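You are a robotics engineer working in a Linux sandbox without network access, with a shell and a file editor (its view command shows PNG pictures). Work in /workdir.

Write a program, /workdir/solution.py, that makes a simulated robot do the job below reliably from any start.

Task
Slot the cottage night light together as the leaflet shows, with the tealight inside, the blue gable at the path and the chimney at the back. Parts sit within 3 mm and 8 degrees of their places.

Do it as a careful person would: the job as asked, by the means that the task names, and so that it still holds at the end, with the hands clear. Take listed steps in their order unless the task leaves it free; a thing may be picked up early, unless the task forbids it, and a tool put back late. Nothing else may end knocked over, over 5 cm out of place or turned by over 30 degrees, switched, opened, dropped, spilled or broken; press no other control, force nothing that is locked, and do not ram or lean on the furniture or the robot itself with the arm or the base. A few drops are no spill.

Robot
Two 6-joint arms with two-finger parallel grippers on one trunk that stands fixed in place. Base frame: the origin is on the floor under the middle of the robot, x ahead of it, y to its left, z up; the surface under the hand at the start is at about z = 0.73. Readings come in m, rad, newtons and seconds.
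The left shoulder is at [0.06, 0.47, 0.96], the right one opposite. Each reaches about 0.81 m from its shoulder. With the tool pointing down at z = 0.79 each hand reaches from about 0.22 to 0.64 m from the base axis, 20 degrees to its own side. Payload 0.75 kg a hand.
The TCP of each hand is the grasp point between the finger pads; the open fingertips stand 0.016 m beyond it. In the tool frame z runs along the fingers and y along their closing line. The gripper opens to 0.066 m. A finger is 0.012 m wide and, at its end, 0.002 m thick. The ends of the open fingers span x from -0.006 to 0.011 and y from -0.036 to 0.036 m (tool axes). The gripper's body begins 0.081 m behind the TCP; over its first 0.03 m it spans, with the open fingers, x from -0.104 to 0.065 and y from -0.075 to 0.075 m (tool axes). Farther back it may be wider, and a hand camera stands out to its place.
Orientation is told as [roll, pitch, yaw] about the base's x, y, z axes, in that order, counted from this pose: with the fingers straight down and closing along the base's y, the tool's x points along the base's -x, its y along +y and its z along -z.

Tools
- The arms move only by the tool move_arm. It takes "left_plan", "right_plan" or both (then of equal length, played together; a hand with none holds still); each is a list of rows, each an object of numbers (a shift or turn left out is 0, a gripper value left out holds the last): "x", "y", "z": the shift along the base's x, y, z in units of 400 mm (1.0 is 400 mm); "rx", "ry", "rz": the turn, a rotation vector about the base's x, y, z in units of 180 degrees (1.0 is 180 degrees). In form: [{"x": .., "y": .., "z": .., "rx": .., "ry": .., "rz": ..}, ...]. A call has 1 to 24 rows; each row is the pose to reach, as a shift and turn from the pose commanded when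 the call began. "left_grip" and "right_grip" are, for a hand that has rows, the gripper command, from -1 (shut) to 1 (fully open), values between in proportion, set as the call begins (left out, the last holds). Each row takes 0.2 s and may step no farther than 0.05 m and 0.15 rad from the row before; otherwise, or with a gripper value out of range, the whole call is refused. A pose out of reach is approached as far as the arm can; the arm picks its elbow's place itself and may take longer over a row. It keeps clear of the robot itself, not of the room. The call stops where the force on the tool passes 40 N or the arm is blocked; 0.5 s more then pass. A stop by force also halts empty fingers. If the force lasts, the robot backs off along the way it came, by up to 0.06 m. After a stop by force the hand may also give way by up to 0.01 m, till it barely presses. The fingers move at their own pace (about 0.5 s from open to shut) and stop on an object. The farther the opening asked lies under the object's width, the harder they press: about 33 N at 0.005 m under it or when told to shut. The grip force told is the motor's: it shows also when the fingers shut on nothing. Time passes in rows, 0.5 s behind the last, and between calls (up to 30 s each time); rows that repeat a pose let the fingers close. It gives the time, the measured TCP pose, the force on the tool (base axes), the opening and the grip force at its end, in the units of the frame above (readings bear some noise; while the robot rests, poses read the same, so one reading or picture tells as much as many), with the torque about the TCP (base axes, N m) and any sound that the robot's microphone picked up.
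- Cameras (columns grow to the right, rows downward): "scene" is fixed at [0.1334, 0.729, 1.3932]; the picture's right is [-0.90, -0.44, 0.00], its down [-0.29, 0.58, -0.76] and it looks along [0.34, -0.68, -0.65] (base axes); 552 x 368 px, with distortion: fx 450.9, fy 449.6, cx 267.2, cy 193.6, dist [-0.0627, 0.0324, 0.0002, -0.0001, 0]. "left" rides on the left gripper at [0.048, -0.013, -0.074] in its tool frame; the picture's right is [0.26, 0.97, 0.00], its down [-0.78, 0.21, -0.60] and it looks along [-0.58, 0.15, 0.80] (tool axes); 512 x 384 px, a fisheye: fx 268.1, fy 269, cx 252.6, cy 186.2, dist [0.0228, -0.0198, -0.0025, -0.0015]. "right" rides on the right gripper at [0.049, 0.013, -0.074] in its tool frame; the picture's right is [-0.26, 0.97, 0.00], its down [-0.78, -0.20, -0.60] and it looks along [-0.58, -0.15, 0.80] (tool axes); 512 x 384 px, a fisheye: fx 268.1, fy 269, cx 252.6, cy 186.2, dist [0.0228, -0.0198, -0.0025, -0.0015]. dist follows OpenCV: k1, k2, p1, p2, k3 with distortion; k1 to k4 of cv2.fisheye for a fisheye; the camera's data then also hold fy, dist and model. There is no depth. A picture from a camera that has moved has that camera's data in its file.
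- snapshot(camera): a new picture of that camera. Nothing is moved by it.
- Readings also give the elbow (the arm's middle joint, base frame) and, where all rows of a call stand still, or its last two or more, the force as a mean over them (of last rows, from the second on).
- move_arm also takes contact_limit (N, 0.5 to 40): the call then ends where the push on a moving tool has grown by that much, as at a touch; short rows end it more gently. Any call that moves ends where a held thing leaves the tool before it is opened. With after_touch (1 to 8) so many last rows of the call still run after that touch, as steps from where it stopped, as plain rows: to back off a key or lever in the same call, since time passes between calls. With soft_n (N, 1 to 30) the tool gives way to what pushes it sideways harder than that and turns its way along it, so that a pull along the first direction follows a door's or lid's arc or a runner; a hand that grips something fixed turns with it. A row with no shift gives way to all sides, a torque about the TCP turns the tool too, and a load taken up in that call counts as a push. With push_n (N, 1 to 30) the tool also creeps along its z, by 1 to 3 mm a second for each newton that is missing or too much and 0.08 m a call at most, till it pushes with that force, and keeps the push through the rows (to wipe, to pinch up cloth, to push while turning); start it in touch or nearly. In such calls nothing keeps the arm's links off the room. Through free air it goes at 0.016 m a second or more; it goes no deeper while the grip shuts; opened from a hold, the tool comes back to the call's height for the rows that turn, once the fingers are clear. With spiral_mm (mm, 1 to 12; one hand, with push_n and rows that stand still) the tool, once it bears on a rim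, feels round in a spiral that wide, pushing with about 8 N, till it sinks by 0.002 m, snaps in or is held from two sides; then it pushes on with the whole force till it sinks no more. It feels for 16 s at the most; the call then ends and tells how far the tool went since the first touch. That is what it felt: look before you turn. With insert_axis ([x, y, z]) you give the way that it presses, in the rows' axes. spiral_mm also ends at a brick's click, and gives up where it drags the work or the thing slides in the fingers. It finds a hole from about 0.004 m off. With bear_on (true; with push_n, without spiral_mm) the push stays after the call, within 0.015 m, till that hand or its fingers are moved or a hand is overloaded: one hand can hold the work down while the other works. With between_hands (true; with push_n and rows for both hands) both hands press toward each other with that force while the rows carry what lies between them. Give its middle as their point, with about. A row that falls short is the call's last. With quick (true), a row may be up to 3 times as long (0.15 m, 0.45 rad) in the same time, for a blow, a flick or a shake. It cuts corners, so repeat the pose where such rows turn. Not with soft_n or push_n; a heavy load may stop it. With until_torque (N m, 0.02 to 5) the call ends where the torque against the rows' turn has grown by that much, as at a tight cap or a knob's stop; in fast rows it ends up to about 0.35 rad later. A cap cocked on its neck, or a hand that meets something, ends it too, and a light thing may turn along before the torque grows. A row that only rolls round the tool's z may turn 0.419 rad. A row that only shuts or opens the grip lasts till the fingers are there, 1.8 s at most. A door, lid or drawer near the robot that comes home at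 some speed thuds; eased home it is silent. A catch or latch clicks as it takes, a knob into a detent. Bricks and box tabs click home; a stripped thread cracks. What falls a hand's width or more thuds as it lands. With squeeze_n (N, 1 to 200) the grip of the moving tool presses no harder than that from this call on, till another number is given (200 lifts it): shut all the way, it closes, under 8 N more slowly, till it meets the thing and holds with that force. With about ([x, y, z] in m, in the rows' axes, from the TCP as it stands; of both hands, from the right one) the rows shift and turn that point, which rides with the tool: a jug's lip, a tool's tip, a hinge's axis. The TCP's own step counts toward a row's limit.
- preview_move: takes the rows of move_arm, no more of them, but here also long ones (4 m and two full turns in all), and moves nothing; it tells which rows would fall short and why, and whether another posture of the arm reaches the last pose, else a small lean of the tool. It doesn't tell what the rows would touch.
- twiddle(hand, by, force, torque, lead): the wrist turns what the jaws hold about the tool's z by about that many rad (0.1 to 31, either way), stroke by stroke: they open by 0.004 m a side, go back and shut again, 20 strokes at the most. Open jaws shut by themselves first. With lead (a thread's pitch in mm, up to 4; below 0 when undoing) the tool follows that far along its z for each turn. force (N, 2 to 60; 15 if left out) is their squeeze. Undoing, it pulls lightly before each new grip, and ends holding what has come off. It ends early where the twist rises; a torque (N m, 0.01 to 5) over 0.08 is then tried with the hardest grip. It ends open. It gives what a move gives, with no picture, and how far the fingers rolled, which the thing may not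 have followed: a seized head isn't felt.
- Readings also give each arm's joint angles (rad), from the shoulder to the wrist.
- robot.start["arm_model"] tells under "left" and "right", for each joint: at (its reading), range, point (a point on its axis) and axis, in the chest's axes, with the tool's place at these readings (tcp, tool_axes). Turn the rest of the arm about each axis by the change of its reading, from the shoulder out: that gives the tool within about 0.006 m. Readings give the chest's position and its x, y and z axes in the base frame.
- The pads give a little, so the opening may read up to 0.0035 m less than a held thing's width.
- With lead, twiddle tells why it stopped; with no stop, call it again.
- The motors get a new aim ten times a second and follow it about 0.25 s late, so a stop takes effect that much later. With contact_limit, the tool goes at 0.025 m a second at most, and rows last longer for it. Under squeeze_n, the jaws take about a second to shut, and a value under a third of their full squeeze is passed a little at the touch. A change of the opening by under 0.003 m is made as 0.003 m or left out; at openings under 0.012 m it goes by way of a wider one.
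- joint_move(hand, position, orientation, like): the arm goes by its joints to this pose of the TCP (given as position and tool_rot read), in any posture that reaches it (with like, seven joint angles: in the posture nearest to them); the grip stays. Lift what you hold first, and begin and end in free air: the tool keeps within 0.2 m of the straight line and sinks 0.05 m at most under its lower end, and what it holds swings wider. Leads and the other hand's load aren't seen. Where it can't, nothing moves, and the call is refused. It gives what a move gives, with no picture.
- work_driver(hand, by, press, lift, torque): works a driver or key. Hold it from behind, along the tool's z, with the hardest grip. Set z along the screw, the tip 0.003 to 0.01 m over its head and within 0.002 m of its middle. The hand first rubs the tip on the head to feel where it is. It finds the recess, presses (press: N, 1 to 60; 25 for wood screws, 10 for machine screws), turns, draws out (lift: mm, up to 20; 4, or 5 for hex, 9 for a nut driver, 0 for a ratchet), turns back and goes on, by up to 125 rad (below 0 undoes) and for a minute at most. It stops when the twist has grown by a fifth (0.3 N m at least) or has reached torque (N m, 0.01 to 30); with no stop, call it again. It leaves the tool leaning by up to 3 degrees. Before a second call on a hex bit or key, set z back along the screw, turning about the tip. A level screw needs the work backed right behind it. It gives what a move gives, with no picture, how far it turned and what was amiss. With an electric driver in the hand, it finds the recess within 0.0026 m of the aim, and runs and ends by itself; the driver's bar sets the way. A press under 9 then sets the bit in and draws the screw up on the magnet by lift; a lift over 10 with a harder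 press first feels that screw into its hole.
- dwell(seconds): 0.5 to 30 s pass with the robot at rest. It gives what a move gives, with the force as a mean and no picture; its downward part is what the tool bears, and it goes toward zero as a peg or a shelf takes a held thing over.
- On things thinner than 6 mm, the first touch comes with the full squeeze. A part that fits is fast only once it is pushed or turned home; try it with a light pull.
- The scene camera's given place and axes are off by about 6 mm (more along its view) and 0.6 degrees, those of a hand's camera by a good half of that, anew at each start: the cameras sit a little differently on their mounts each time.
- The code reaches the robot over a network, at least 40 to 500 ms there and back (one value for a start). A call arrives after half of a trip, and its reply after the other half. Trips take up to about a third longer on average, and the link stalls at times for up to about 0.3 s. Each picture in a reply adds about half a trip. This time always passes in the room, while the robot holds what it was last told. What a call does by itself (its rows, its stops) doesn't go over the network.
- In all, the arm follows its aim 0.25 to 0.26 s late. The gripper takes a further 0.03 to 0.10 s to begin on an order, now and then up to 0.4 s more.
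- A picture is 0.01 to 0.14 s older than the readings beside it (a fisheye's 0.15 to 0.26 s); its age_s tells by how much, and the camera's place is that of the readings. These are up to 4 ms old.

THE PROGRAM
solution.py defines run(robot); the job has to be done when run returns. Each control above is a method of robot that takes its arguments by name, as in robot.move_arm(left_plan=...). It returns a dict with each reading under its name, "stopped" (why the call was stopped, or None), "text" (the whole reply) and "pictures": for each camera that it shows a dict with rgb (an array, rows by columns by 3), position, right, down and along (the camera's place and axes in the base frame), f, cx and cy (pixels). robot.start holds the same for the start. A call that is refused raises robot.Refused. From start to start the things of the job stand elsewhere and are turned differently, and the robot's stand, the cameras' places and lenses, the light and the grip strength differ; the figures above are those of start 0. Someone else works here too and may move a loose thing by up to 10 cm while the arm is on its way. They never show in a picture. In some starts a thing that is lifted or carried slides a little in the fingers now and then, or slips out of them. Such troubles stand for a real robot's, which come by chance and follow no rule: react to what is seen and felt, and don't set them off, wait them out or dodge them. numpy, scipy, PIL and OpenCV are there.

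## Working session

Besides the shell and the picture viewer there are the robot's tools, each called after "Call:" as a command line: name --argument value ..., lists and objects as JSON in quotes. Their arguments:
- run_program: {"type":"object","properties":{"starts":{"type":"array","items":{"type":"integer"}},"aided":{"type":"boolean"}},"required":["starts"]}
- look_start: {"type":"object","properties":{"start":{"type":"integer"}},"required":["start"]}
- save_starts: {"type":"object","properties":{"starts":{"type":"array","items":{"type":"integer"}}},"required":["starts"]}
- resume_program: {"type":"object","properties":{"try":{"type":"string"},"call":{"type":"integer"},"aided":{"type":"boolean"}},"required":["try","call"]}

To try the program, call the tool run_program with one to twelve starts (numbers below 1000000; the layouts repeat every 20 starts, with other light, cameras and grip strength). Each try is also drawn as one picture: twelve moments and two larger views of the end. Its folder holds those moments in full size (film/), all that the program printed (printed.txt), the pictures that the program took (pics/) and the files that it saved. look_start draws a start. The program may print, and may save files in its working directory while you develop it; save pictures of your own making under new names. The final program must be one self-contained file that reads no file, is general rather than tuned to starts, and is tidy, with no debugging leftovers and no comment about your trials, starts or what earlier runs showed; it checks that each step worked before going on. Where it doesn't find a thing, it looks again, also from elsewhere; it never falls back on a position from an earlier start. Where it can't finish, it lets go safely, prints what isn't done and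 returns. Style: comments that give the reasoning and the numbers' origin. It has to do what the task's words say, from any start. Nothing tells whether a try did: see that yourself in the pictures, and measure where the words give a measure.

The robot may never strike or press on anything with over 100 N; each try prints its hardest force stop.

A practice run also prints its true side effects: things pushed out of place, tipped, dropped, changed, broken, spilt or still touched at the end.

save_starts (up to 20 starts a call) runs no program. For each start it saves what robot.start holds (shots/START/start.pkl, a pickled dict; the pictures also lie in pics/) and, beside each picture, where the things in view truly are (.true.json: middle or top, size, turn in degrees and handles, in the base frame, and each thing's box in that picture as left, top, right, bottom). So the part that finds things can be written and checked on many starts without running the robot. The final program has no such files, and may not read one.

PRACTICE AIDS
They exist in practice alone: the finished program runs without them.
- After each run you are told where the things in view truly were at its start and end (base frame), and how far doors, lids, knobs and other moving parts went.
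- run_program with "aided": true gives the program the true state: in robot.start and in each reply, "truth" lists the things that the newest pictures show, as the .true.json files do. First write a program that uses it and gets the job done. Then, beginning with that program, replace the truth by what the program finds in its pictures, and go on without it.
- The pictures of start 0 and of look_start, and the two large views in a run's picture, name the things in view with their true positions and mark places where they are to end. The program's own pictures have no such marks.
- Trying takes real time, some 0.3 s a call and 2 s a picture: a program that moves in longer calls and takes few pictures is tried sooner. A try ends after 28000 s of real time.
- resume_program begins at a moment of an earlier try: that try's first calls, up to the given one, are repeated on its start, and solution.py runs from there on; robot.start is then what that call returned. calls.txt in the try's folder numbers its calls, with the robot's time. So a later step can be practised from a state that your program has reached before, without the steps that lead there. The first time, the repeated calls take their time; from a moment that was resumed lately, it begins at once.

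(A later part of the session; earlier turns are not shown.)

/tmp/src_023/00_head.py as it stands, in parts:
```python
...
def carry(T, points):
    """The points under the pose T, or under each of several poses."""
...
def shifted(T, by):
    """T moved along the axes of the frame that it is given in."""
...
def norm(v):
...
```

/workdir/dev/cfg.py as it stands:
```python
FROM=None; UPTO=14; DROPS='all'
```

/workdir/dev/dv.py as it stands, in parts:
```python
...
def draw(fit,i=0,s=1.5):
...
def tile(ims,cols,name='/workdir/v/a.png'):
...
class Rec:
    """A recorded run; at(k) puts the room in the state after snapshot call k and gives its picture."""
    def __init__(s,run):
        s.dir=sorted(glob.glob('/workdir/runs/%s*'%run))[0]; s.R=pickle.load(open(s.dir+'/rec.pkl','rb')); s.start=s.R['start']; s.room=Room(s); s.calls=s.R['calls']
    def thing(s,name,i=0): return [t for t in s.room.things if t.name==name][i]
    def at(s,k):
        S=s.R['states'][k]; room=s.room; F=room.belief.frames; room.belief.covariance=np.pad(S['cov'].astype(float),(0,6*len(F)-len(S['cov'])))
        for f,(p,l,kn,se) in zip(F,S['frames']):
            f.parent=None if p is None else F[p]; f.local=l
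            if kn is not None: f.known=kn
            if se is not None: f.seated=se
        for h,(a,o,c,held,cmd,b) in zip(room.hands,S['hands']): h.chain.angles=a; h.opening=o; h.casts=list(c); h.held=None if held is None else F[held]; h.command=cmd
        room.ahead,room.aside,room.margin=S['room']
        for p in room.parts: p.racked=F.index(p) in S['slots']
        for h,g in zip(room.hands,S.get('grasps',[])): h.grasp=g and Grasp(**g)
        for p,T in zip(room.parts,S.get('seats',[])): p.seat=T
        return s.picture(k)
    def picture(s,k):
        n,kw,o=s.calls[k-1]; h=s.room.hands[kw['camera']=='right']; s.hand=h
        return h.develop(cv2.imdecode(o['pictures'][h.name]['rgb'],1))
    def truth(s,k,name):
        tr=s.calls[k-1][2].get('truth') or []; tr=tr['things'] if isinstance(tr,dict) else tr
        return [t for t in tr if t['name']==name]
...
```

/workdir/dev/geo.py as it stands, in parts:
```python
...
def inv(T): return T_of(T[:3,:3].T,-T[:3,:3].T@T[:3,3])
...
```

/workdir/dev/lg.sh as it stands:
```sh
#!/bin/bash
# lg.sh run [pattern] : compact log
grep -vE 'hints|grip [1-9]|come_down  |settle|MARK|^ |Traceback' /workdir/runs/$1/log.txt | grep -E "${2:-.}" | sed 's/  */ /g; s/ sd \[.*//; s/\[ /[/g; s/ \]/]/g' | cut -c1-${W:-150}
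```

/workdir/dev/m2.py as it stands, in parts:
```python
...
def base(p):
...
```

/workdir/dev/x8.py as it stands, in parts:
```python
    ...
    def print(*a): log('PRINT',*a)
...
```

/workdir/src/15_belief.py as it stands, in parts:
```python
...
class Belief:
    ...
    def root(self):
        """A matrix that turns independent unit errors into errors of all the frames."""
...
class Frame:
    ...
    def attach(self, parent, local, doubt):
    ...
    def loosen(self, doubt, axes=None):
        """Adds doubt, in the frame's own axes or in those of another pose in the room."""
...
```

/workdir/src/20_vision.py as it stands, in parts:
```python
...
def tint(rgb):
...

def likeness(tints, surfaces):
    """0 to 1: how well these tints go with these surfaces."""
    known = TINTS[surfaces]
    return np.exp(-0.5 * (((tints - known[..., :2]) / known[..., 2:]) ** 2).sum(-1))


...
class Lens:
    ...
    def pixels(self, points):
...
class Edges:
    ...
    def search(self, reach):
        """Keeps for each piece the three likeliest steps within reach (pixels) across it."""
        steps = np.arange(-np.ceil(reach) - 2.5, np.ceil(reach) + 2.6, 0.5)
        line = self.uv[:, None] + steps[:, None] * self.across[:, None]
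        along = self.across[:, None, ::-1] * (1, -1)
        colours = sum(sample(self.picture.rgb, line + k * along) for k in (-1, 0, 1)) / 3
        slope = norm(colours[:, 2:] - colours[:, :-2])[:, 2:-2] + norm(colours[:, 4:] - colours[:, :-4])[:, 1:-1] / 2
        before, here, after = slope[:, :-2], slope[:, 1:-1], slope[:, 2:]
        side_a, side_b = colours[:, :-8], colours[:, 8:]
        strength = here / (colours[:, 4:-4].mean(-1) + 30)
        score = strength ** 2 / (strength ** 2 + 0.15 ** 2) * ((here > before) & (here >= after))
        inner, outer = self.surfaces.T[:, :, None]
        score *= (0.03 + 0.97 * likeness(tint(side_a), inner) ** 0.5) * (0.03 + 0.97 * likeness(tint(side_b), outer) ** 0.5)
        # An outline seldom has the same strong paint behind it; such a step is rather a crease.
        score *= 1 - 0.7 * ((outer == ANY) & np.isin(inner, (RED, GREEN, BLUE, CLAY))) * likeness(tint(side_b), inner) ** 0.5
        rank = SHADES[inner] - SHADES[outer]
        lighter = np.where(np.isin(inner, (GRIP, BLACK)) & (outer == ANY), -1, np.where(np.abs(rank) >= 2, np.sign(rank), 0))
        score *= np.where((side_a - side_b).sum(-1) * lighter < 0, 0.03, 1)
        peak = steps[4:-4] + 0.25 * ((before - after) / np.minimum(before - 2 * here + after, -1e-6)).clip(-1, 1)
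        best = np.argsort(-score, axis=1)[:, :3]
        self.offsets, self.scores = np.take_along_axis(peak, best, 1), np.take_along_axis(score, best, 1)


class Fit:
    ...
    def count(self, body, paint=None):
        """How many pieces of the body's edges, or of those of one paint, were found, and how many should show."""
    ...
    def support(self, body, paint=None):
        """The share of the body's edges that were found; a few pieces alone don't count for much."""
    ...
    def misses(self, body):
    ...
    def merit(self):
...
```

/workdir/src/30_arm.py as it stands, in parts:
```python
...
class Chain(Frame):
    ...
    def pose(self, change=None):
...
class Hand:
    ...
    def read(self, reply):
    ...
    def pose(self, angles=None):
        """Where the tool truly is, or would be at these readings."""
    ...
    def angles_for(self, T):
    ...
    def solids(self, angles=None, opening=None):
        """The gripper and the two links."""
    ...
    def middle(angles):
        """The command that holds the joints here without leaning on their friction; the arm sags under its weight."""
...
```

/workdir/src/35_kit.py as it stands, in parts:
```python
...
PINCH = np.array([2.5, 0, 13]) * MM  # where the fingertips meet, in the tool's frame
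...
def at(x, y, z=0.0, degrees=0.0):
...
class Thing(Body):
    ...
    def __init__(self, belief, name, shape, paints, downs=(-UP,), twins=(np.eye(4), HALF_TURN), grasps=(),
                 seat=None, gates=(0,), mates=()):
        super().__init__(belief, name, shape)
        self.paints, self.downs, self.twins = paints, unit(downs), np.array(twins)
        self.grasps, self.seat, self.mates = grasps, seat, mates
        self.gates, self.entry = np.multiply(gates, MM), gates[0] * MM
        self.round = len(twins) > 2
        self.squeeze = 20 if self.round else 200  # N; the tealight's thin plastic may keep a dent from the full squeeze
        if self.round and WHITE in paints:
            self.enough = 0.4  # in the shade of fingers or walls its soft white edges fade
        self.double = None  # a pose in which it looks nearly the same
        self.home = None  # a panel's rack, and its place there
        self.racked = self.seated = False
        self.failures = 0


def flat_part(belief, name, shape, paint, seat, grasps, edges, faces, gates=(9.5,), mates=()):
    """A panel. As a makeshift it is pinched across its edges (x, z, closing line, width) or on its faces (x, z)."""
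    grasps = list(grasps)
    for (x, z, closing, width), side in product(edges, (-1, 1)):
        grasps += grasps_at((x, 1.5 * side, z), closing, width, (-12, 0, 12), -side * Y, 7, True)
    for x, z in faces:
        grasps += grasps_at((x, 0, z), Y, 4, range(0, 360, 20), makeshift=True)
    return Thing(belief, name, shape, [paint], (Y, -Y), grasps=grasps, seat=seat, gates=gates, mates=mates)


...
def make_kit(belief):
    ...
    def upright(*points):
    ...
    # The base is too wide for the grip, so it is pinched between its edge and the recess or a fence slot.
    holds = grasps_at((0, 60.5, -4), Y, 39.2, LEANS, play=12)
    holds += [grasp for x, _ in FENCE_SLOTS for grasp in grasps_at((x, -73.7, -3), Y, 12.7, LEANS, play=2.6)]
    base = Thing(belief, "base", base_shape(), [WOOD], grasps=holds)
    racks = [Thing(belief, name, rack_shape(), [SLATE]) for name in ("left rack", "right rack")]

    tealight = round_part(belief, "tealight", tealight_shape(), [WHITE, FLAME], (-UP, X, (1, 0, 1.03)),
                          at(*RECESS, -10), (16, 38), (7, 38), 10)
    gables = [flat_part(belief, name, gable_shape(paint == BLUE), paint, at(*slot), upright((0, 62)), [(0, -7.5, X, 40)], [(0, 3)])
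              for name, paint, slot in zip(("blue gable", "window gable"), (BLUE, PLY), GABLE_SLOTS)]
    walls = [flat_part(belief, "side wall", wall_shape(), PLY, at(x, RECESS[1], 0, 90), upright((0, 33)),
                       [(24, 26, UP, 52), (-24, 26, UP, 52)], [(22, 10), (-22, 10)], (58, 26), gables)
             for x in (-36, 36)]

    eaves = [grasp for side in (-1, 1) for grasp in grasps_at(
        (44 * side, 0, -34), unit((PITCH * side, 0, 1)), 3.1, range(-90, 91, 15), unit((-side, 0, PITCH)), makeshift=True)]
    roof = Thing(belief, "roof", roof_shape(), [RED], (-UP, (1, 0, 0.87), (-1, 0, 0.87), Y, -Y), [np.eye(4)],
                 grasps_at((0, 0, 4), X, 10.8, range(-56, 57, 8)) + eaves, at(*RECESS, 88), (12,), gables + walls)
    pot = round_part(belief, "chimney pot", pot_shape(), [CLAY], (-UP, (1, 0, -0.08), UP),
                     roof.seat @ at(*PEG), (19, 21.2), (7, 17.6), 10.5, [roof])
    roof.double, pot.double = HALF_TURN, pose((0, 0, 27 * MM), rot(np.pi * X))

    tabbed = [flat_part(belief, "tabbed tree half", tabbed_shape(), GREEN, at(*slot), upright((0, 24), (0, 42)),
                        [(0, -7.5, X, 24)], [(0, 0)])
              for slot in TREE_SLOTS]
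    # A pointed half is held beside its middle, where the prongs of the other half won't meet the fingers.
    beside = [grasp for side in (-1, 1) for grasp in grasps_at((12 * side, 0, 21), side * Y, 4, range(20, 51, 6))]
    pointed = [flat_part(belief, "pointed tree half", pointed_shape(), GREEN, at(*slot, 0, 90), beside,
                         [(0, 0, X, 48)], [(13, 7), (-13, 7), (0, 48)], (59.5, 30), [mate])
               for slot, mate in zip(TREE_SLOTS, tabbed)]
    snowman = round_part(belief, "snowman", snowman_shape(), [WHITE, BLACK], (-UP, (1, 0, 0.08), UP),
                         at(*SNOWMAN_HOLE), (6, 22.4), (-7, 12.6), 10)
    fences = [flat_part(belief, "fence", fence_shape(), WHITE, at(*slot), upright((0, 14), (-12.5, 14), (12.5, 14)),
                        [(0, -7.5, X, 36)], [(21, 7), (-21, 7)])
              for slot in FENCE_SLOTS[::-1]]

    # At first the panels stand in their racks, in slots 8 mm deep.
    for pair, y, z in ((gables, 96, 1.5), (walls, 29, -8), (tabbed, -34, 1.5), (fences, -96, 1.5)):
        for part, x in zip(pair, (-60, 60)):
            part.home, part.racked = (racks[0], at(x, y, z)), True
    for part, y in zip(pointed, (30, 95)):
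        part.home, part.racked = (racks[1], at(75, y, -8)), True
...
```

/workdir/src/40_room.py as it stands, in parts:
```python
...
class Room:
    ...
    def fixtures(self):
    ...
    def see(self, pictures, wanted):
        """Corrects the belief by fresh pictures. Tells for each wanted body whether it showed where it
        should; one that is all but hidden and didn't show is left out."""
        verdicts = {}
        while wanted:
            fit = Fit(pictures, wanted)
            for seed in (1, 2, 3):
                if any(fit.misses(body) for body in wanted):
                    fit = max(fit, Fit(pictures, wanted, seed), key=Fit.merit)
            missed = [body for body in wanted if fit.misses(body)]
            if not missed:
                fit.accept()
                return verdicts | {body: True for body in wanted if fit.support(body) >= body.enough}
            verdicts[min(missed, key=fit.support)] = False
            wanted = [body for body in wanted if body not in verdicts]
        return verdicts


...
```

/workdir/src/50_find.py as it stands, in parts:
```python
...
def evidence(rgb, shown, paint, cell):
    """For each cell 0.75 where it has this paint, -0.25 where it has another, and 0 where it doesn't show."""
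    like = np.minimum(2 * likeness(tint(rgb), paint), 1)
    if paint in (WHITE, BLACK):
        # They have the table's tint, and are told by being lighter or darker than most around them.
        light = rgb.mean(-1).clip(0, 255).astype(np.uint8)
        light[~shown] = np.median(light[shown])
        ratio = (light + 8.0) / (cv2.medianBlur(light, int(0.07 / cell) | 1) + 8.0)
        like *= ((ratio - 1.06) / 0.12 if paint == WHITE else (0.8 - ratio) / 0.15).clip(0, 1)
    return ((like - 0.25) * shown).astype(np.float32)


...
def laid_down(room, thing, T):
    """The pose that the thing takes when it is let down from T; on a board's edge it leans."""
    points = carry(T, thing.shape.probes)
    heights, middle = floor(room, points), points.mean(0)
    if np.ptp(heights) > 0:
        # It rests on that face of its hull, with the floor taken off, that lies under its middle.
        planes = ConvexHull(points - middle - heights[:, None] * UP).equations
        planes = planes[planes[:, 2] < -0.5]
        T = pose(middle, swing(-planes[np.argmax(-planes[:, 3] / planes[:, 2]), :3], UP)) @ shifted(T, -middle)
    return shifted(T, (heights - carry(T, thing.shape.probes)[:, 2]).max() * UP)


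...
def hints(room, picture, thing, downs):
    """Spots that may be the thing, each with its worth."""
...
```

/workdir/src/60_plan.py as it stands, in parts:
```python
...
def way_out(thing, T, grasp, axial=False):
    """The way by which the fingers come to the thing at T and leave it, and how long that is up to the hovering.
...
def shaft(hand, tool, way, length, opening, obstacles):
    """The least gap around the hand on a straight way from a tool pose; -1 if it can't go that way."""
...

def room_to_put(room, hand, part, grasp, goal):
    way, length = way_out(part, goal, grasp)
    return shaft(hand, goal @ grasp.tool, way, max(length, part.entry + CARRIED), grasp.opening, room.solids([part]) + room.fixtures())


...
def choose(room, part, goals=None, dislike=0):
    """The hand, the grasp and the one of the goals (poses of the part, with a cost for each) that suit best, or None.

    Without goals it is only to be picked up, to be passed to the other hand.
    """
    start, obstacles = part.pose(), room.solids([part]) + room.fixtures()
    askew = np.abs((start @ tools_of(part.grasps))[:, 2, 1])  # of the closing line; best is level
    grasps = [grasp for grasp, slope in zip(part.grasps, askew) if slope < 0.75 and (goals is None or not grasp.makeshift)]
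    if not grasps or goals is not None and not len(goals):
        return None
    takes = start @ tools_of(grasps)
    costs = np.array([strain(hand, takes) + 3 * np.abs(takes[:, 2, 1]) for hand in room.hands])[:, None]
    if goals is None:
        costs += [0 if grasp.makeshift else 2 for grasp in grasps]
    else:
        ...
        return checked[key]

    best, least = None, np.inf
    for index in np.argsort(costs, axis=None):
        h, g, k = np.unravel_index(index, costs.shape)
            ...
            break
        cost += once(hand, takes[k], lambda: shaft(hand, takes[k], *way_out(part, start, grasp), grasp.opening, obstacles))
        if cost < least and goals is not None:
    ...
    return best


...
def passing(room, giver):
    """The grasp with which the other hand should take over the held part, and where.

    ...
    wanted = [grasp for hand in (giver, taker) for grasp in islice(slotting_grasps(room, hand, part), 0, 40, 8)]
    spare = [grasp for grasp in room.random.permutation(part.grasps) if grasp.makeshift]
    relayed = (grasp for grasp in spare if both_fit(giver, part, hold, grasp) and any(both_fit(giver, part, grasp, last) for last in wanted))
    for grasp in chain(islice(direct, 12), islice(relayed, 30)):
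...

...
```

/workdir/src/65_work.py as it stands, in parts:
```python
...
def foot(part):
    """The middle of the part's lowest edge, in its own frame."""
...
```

View /workdir/v/a.png

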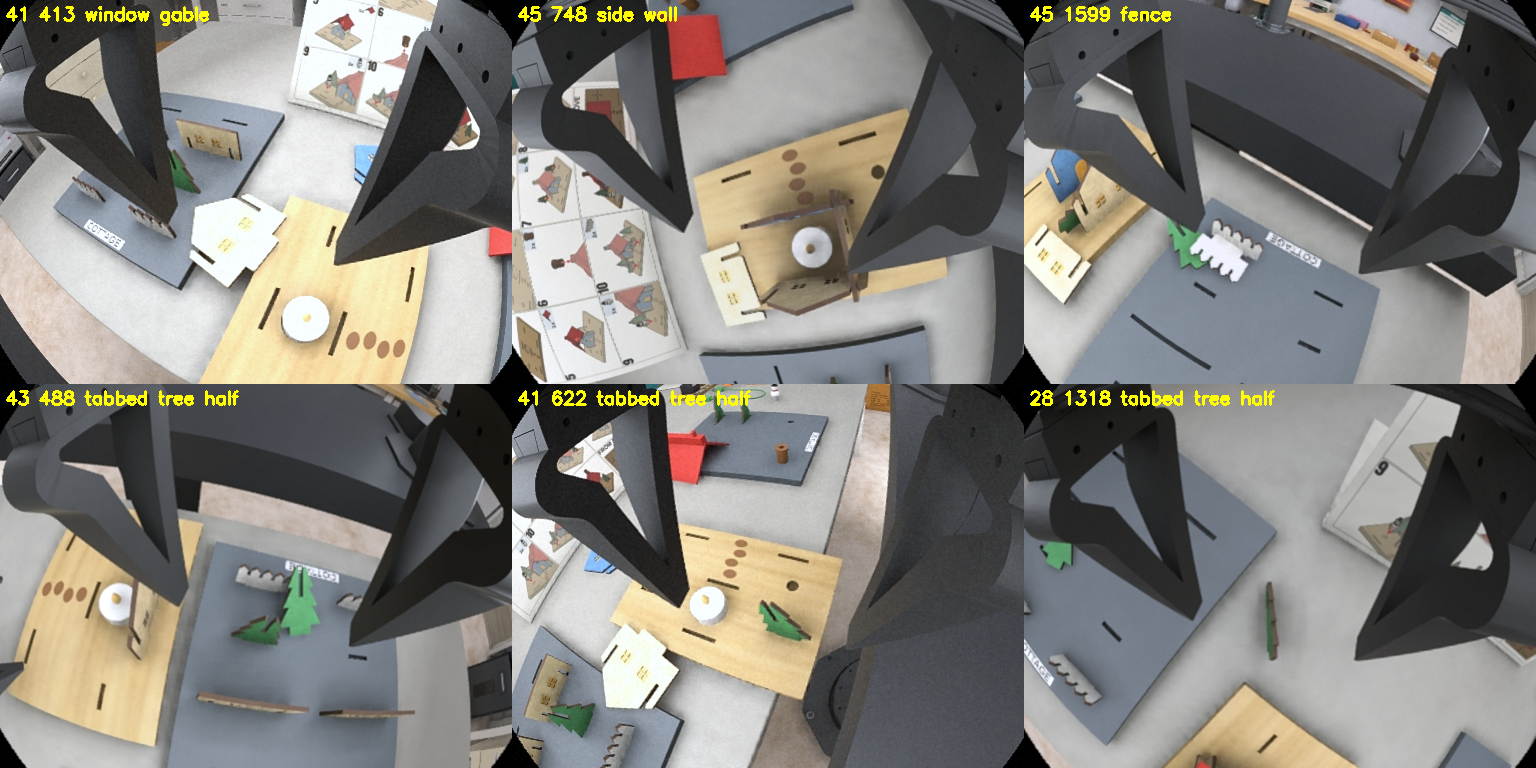

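```bash
cd /workdir; grep -n 'likeness' src/* | cut -c1-170; python - <<'E'
def sub(p,*pairs):
    s=open(p).read()
    for a,b in pairs:
        assert a in s,(p,a); s=s.replace(a,b)
    open(p,'w').write(s)
sub('src/20_vision.py',('''def likeness(tints, surfaces):
    """0 to 1: how well these tints go with these surfaces."""
    known = TINTS[surfaces]
    return np.exp(-0.5 * (((tints - known[..., :2]) / known[..., 2:]) ** 2).sum(-1))
''','''def likeness(rgb, surfaces):
    """0 to 1: how well these colours go with these surfaces. Near 255 a pale face that glares loses most of its tint."""
    known, glare = TINTS[surfaces], ((rgb[..., 1:2] - 230) / 20).clip(0, 1)
    return np.exp(-0.5 * (((tint(rgb) - known[..., :2] * (1 - 0.6 * glare)) / known[..., 2:]) ** 2).sum(-1))
'''),('likeness(tint(side_a), inner)','likeness(side_a, inner)'),('likeness(tint(side_b), outer)','likeness(side_b, outer)'),('likeness(tint(side_b), inner)','likeness(side_b, inner)'))
sub('src/50_find.py',('likeness(tint(rgb), paint)','likeness(rgb, paint)'))
sub('src/35_kit.py',('width, (-12, 0, 12), -side * Y, 7, True)','width, range(-36, 37, 12), -side * Y, 7, True)'),
('upright((0, 62)), [(0, -7.5, X, 40)], [(0, 3)])','upright((0, 62)),\n                        [(0, -7.5, X, 40), (41, 27.8, UP, 55.6), (-41, 27.8, UP, 55.6)], [(0, 3)])'),
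('[(0, -7.5, X, 24)], [(0, 0)])','[(0, -7.5, X, 24), (0, 20, X, 38), (0, 40, X, 28.4)], [(0, 0), (12, 6), (-12, 6)])'),
('[(0, 0, X, 48)], [(13, 7)','[(0, 0, X, 48), (0, 20, X, 38), (0, 40, X, 28.4)], [(13, 7)'),
('[(0, -7.5, X, 36)], [(21, 7)','[(0, -7.5, X, 36), (12.5, 9.5, UP, 37.9), (-12.5, 9.5, UP, 37.9)], [(21, 7)'))
sub('src/60_plan.py',('''def room_to_put(''','''def room_to_take(room, hand, part, grasp):
    """A makeshift grasp may be meant to touch the ground, so it is rated from 0.002 m short of that."""
    way, length = way_out(part, part.pose(), grasp)
    tool = shifted(part.pose() @ grasp.tool, 0.002 * grasp.makeshift * way)
    return shaft(hand, tool, way, length, grasp.opening, room.solids([part]) + room.fixtures())


def room_to_put('''),
('''    start, obstacles = part.pose(), room.solids([part]) + room.fixtures()
    askew''','''    start = part.pose()
    askew'''),
('lambda: shaft(hand, takes[k], *way_out(part, start, grasp), grasp.opening, obstacles))','lambda: room_to_take(room, hand, part, grasp))'))
E
cd dev; export OMP_NUM_THREADS=1 OPENBLAS_NUM_THREADS=1; cat > t2.py <<'E'
from dv import *
for run,k,name,i in (('027_start28',1238,'tabbed tree half',0),('027_start41',366,'blue gable',0),('027_start43',358,'blue gable',0),('027_start45',1014,'tabbed tree half',0),('027_start28',1949,'fence',0)):
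    r=Rec(run)
    k=max(j for j in r.R['states'] if j<=k); r.at(k); room=r.room; p=r.thing(name,i); plan=choose(room,p)
    print(run,k,name,plan and (plan[0].name,plan[1].width,np.arccos(-(p.pose()@plan[1].tool)[2,2])/DEG))
    if plan:
        h,g,_=plan; h.chain.angles=h.angles_for(p.pose()@g.tool); h.grasp=g; h.held=p; p.attach(h.tool,inv(g.tool),np.zeros(6)); t=time.time()
        try: g2,T=passing(room,h); print('   passing',g2.makeshift,g2.width,carry(inv(inv(g2.tool)),PINCH)*1e3,time.time()-t)
        except Trouble as e: print('  ',e)
for run,k,name in (('027_start41',413,'window gable'),('027_start41',416,'window gable'),('027_start45',748,'side wall')):
    r=Rec(run); pc=r.at(k); p=[t for t in r.room.parts if t.name==name and not t.known][0]
    print(run,k,[(round(w,2),s*1e3) for w,s in hints(r.room,pc,p,p.downs)])
E
python t2.py
```

```text
src/20_vision.py:19:def likeness(tints, surfaces):
src/20_vision.py:127:        score *= (0.03 + 0.97 * likeness(tint(side_a), inner) ** 0.5) * (0.03 + 0.97 * likeness(tint(side_b), outer) ** 0.5)
src/20_vision.py:129:        score *= 1 - 0.7 * ((outer == ANY) & np.isin(inner, (RED, GREEN, BLUE, CLAY))) * likeness(tint(side_b), inner) ** 0.5
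src/50_find.py:27:    like = np.minimum(2 * likeness(tint(rgb), paint), 1)
027_start28 1238 tabbed tree half ('left', 0.024, np.float64(24.37441140478021))
   passing True 0.038 [ 0.   1.5 20. ] 4.267110347747803
027_start41 366 blue gable ('left', 0.055600000000000004, np.float64(24.133168492527368))
   passing False 0.004 [-0.    0.   63.38] 0.6726880073547363
027_start43 358 blue gable ('left', 0.055600000000000004, np.float64(24.532614262701035))
   passing False 0.004 [-0.    0.   63.38] 0.6157269477844238
027_start45 1014 tabbed tree half ('left', 0.028399999999999998, np.float64(11.97425529793571))
   passing True 0.038 [ 0.   1.5 20. ] 1.182633638381958
027_start28 1949 fence ('left', 0.036000000000000004, np.float64(3.8227047660039246))
   passing False 0.004 [-0.   0.  14.7] 2.9068968296051025
027_start41 413 [(np.float64(0.88), array([392.04, 171.91, 748.05])), (np.float64(0.88), array([392.13, 172.03, 748.02])), (np.float64(0.22), array([378.51,   8.03, 747.06])), (np.float64(0.3), array([721.26, 174.7 , 731.98]))]
027_start41 416 [(np.float64(0.2), array([412.66,   9.43, 747.28])), (np.float64(0.2), array([411.79,  70.57, 748.19])), (np.float64(0.2), array([389.24,  15.91, 750.06])), (np.float64(0.28), array([387.71, 181.98, 740.96]))]
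027_start45 748 [(np.float64(0.26), array([292.95,  -1.43, 749.73])), (np.float64(0.63), array([437.8 ,  12.68, 745.71])), (np.float64(0.58), array([437.23,  12.45, 745.77])), (np.float64(0.26), array([293.01,  -1.36, 749.99]))]
```

```bash
cd /workdir; python - <<'E'
p='src/60_plan.py'; s=open(p).read()
a='''    spare = [grasp for grasp in room.random.permutation(part.grasps) if grasp.makeshift]
'''
b='''    # A panel is safer by its faces than by its edges, so the narrow grasps come first.
    spare = sorted((grasp for grasp in room.random.permutation(part.grasps) if grasp.makeshift), key=lambda grasp: grasp.width)
'''
assert a in s; open(p,'w').write(s.replace(a,b))
E
grep -A28 'FAILED CRASH' runs/027_start45/log.txt | grep -E 'File|Error' | cut -c1-140 | tail -8; W=130 dev/lg.sh 027_start28 | awk -F'[][]' '$2>=118 && $2<=215' | grep -v '^\[[0-9]*\] fit' | head -30
```

```text
  File "solution.py", line 2512, in g
  File "solution.py", line 2277, in find_again
  File "solution.py", line 2512, in g
  File "solution.py", line 1709, in search
  File "solution.py", line 2520, in hints
  File "solution.py", line 1688, in hints
  File "solution.py", line 1597, in best_fit
  File "solution.py", line 1583, in guesses
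[118] > set_down right
[121] look off [299.1 -150.6 33.] [-1.6 0.3 81.4]
[132] pressed 3 calls [-0. 0.2 -11.9] -> [-0.8 -0.3 -8.6 -0.2 0.2 0.1] p4.3
[133] pressed 1 calls [-0.8 -0.3 -8.6] -> [-0.9 -0.4 -8.5 -0.4 0.2 0.] p5.1
[136] < set_down 0.3s
[136] < park True 1.8s
[137] > park chimney pot
[137] > come_down right chimney pot lean 36
[151] grip 0.0 -> 18.8 moved [0.1 -0.1 -0.1]
[152] > set_down right
[156] look off [374.9 -131.7 -81.5] [0.4 -0.3 -158.1]
[156] < set_down TROUBLE the chimney pot doesn't show in the fingers
[156] < park TROUBLE the chimney pot doesn't show in the fingers
[156] FAILED tealight the chimney pot doesn't show in the fingers
[156] PRINT the chimney pot doesn't show in the fingers
[156] > put_away right
[156] > set_down right
[159] look off [522.3 -207.5 -81.6] [-70.3 62.1 76.9]
[173] pressed 5 calls [-0.5 0.4 -11.2] -> [-0.9 0.1 -6.9 -0.1 0.4 0.2] p3.0
[176] < set_down 0.4s
[176] < put_away 2.2s
[177] > inspect
[177] INSPECTED 
[178] > drag_base 35
[178] > come_down left base lean 16
[197] grip 0.0 -> 12.4 moved [-0. -0. 0.]
[204] > still_there base
[207] < still_there True 0.5s
[207] < drag_base 1.1s
[208] > come_down right tealight lean 20
```

```bash
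cd /workdir; grep -A60 'FAILED CRASH' runs/027_start45/log.txt | grep -E 'Error' -B3 | cut -c1-160 | head -8; cd dev; export OMP_NUM_THREADS=1 OPENBLAS_NUM_THREADS=1; cat > t2.py <<'E'
from dv import *
r=Rec('027_start28'); ims=[]
for k in (141,156,159):
    k=max(j for j in r.R['states'] if j<=k); pc=r.at(k); p=r.thing('chimney pot'); 
    if r.hand.held: p.loosen(SLID,r.hand.pose())
    f=Fit([pc],[p]); print(k,f.support(p),f.count(p),r.truth(k,'chimney pot')[:1],p.middle()*1e3)
    im=draw(f,0,3); uv=(np.array([512,384])-pc.lens.pixels(carry(inv(pc.camera.pose()),p.middle())))*3; x,y=np.clip(uv-200,0,(1136,752)).astype(int); ims.append(im[y:y+400,x:x+400])
tile(ims,3)
E
python t2.py | cut -c1-300
```

```text
    return _wrapfunc(a, 'argmax', axis=axis, out=out, **kwds)
    return bound(*args, **kwds)
ValueError: attempt to get argmax of an empty sequence
141 0.7066013204571433 (np.float64(60.04373022139312), np.float64(80.97540053073661)) [{'name': 'chimney pot', 'centre': [0.357, -0.153, 0.739], 'size': [0.021, 0.021, 0.027], 'yaw': -176.0, 'tilt': 86, 'foot_top_z': [0.725, 0.754]}] [ 354.98 -152.37  740.51]
156 0.459525613115699 (np.float64(40.99272288022304), np.float64(85.20661157989016)) [{'name': 'chimney pot', 'centre': [0.398, -0.324, 0.782], 'size': [0.021, 0.021, 0.027], 'yaw': 172.0, 'tilt': 1, 'foot_top_z': [0.768, 0.796]}] [ 399.14 -322.28  783.69]
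159 0.5715209322694214 (np.float64(50.60185002044844), np.float64(84.53892685875267)) [{'name': 'chimney pot', 'centre': [0.317, -0.461, 0.769], 'size': [0.021, 0.021, 0.027], 'yaw': 88.0, 'tilt': 89, 'foot_top_z': [0.755, 0.783]}] [ 321.97 -459.73  771.65]
```

View /workdir/v/a.png

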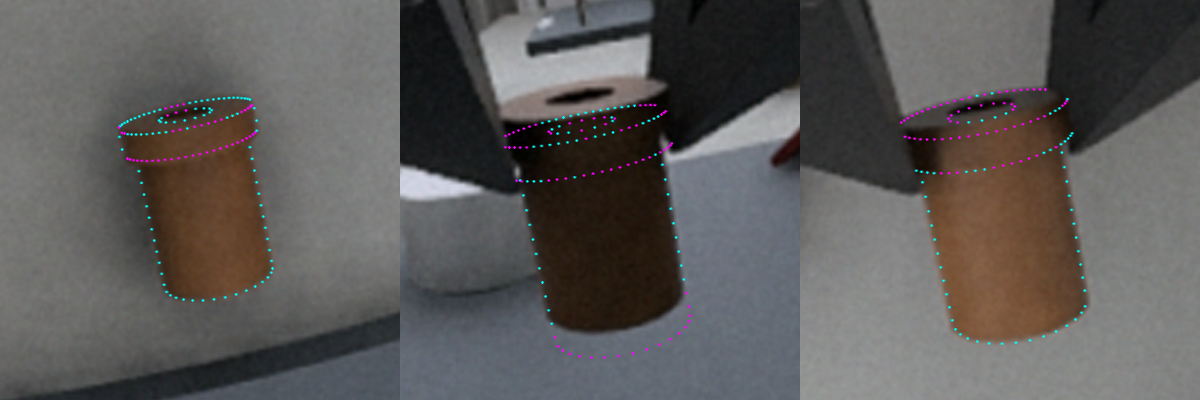

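```bash
cd /workdir/dev; export OMP_NUM_THREADS=1 OPENBLAS_NUM_THREADS=1; cat > s7.py <<'E'
# s7.py RUN.. : does another seed beat seed 0 for looks at held parts?
from dv import *
for run in sys.argv[1:]:
    r=Rec(run); room=r.room; n=0; t0=time.time(); out=[]
    for l in open(r.dir+'/log.txt'):
        if ']   look off' not in l: continue
        k=int(l[1:l.index(']')])
        if k not in r.R['states']: continue
        ks=[j for j in (k-1,k) if r.calls[j-1][0]=='snapshot']
        r.at(k); pcs=[r.picture(j) for j in ks]; h=[h for h in room.hands if h.held]
        if not h: continue
        p=h[0].held; hands=[x for x in room.hands if any(pc.camera is x.camera for pc in pcs)]
        wanted=[p]+([room.base,*p.mates] if len(pcs)>1 else [])+[f for x in hands for f in x.fingers]
        fits=[Fit(pcs,wanted,s) for s in range(5)]; n+=1
        b=max(fits,key=Fit.merit); P=lambda f:inv(room.base.pose(f.root@f.x))@p.pose(f.root@f.x)
        d=norm(carry(P(b),foot(p))-carry(P(fits[0]),foot(p)))*1e3
        if d>0.8: out.append('%d %s d%.1f s%.2f>%.2f m+%.0f'%(k,p.name[:6],d,fits[0].support(p),b.support(p),b.merit()-fits[0].merit()))
    print(run,n,'%.2fs/fit'%((time.time()-t0)/n/5),'; '.join(out))
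E
(python s7.py 024_start31 024_start32 024_start38 024_start34 024_start20 > /tmp/a.txt &  python s7.py 024_start22 024_start26 024_start33 024_start35 027_start28 > /tmp/b.txt; wait); cat /tmp/a.txt /tmp/b.txt | cut -c1-700
```

```text
024_start31 52 0.31s/fit 227 tealig d1.0 s0.71>0.82 m+36; 331 blue g d1.0 s0.73>0.78 m+29
024_start32 54 0.33s/fit 1088 pointe d2.3 s0.80>0.80 m+0; 1226 pointe d0.9 s0.77>0.77 m+4
024_start38 51 0.34s/fit 942 pointe d1.6 s0.65>0.70 m+10
024_start34 48 0.33s/fit 983 pointe d1.3 s0.70>0.75 m+25; 1063 pointe d1.0 s0.71>0.73 m+12
024_start20 54 0.29s/fit 
024_start22 56 0.31s/fit 1094 pointe d1.4 s0.77>0.80 m+12
024_start26 54 0.33s/fit 635 roof d1.0 s0.73>0.72 m+17; 942 pointe d1.2 s0.73>0.82 m+18; 1023 pointe d1.1 s0.74>0.78 m+4; 1185 pointe d1.6 s0.83>0.87 m+19; 1194 pointe d1.2 s0.73>0.78 m+7
024_start33 48 0.33s/fit 
024_start35 54 0.32s/fit 654 roof d0.8 s0.79>0.78 m+3; 1049 pointe d2.1 s0.71>0.77 m+25; 1108 pointe d1.1 s0.70>0.74 m+10; 1159 pointe d6.0 s0.67>0.75 m+40
027_start28 30 0.30s/fit 
```

```bash
cd /workdir; cat > dev/sub.py <<'E'
def sub(p,*pairs):
    p='/workdir/'+p; s=open(p).read()
    for a,b in pairs:
        assert s.count(a)==1,(p,s.count(a),a); s=s.replace(a,b)
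    open(p,'w').write(s)
E
python - <<'E'
import sys; sys.path.insert(0,'dev'); from sub import sub
sub('src/40_room.py',('''            fit = Fit(pictures, wanted)
            for seed in (1, 2, 3):
                if any(fit.misses(body) for body in wanted):
''','''            fit = Fit(pictures, wanted)
            for seed in range(1, 6):  # edges that run side by side, as at the pot's lip, can trap a single fit
                if seed < 3 or any(fit.misses(body) for body in wanted):
'''))
sub('src/50_find.py',('planes = planes[planes[:, 2] < -0.5]','planes = planes[planes[:, 2] <= max(-0.5, planes[:, 2].min())]'))
sub('src/35_kit.py',('''        if self.round and WHITE in paints:
            self.enough = 0.4  # in the shade of fingers or walls its soft white edges fade
''','''        if self.round:
            self.enough = 0.4  # in the shade of fingers or walls its soft edges fade
'''))
E
echo "FROM=None; UPTO=14; DROPS={}" > dev/cfg.py
export OMP_NUM_THREADS=1 OPENBLAS_NUM_THREADS=1; python build.py dev dev/cfg.py dev/x5.py; python dev/smoke.py 2>&1 | tail -3
```

```text
the right arm fell short of its goal
the right arm fell short of its goal
smoke ok
```

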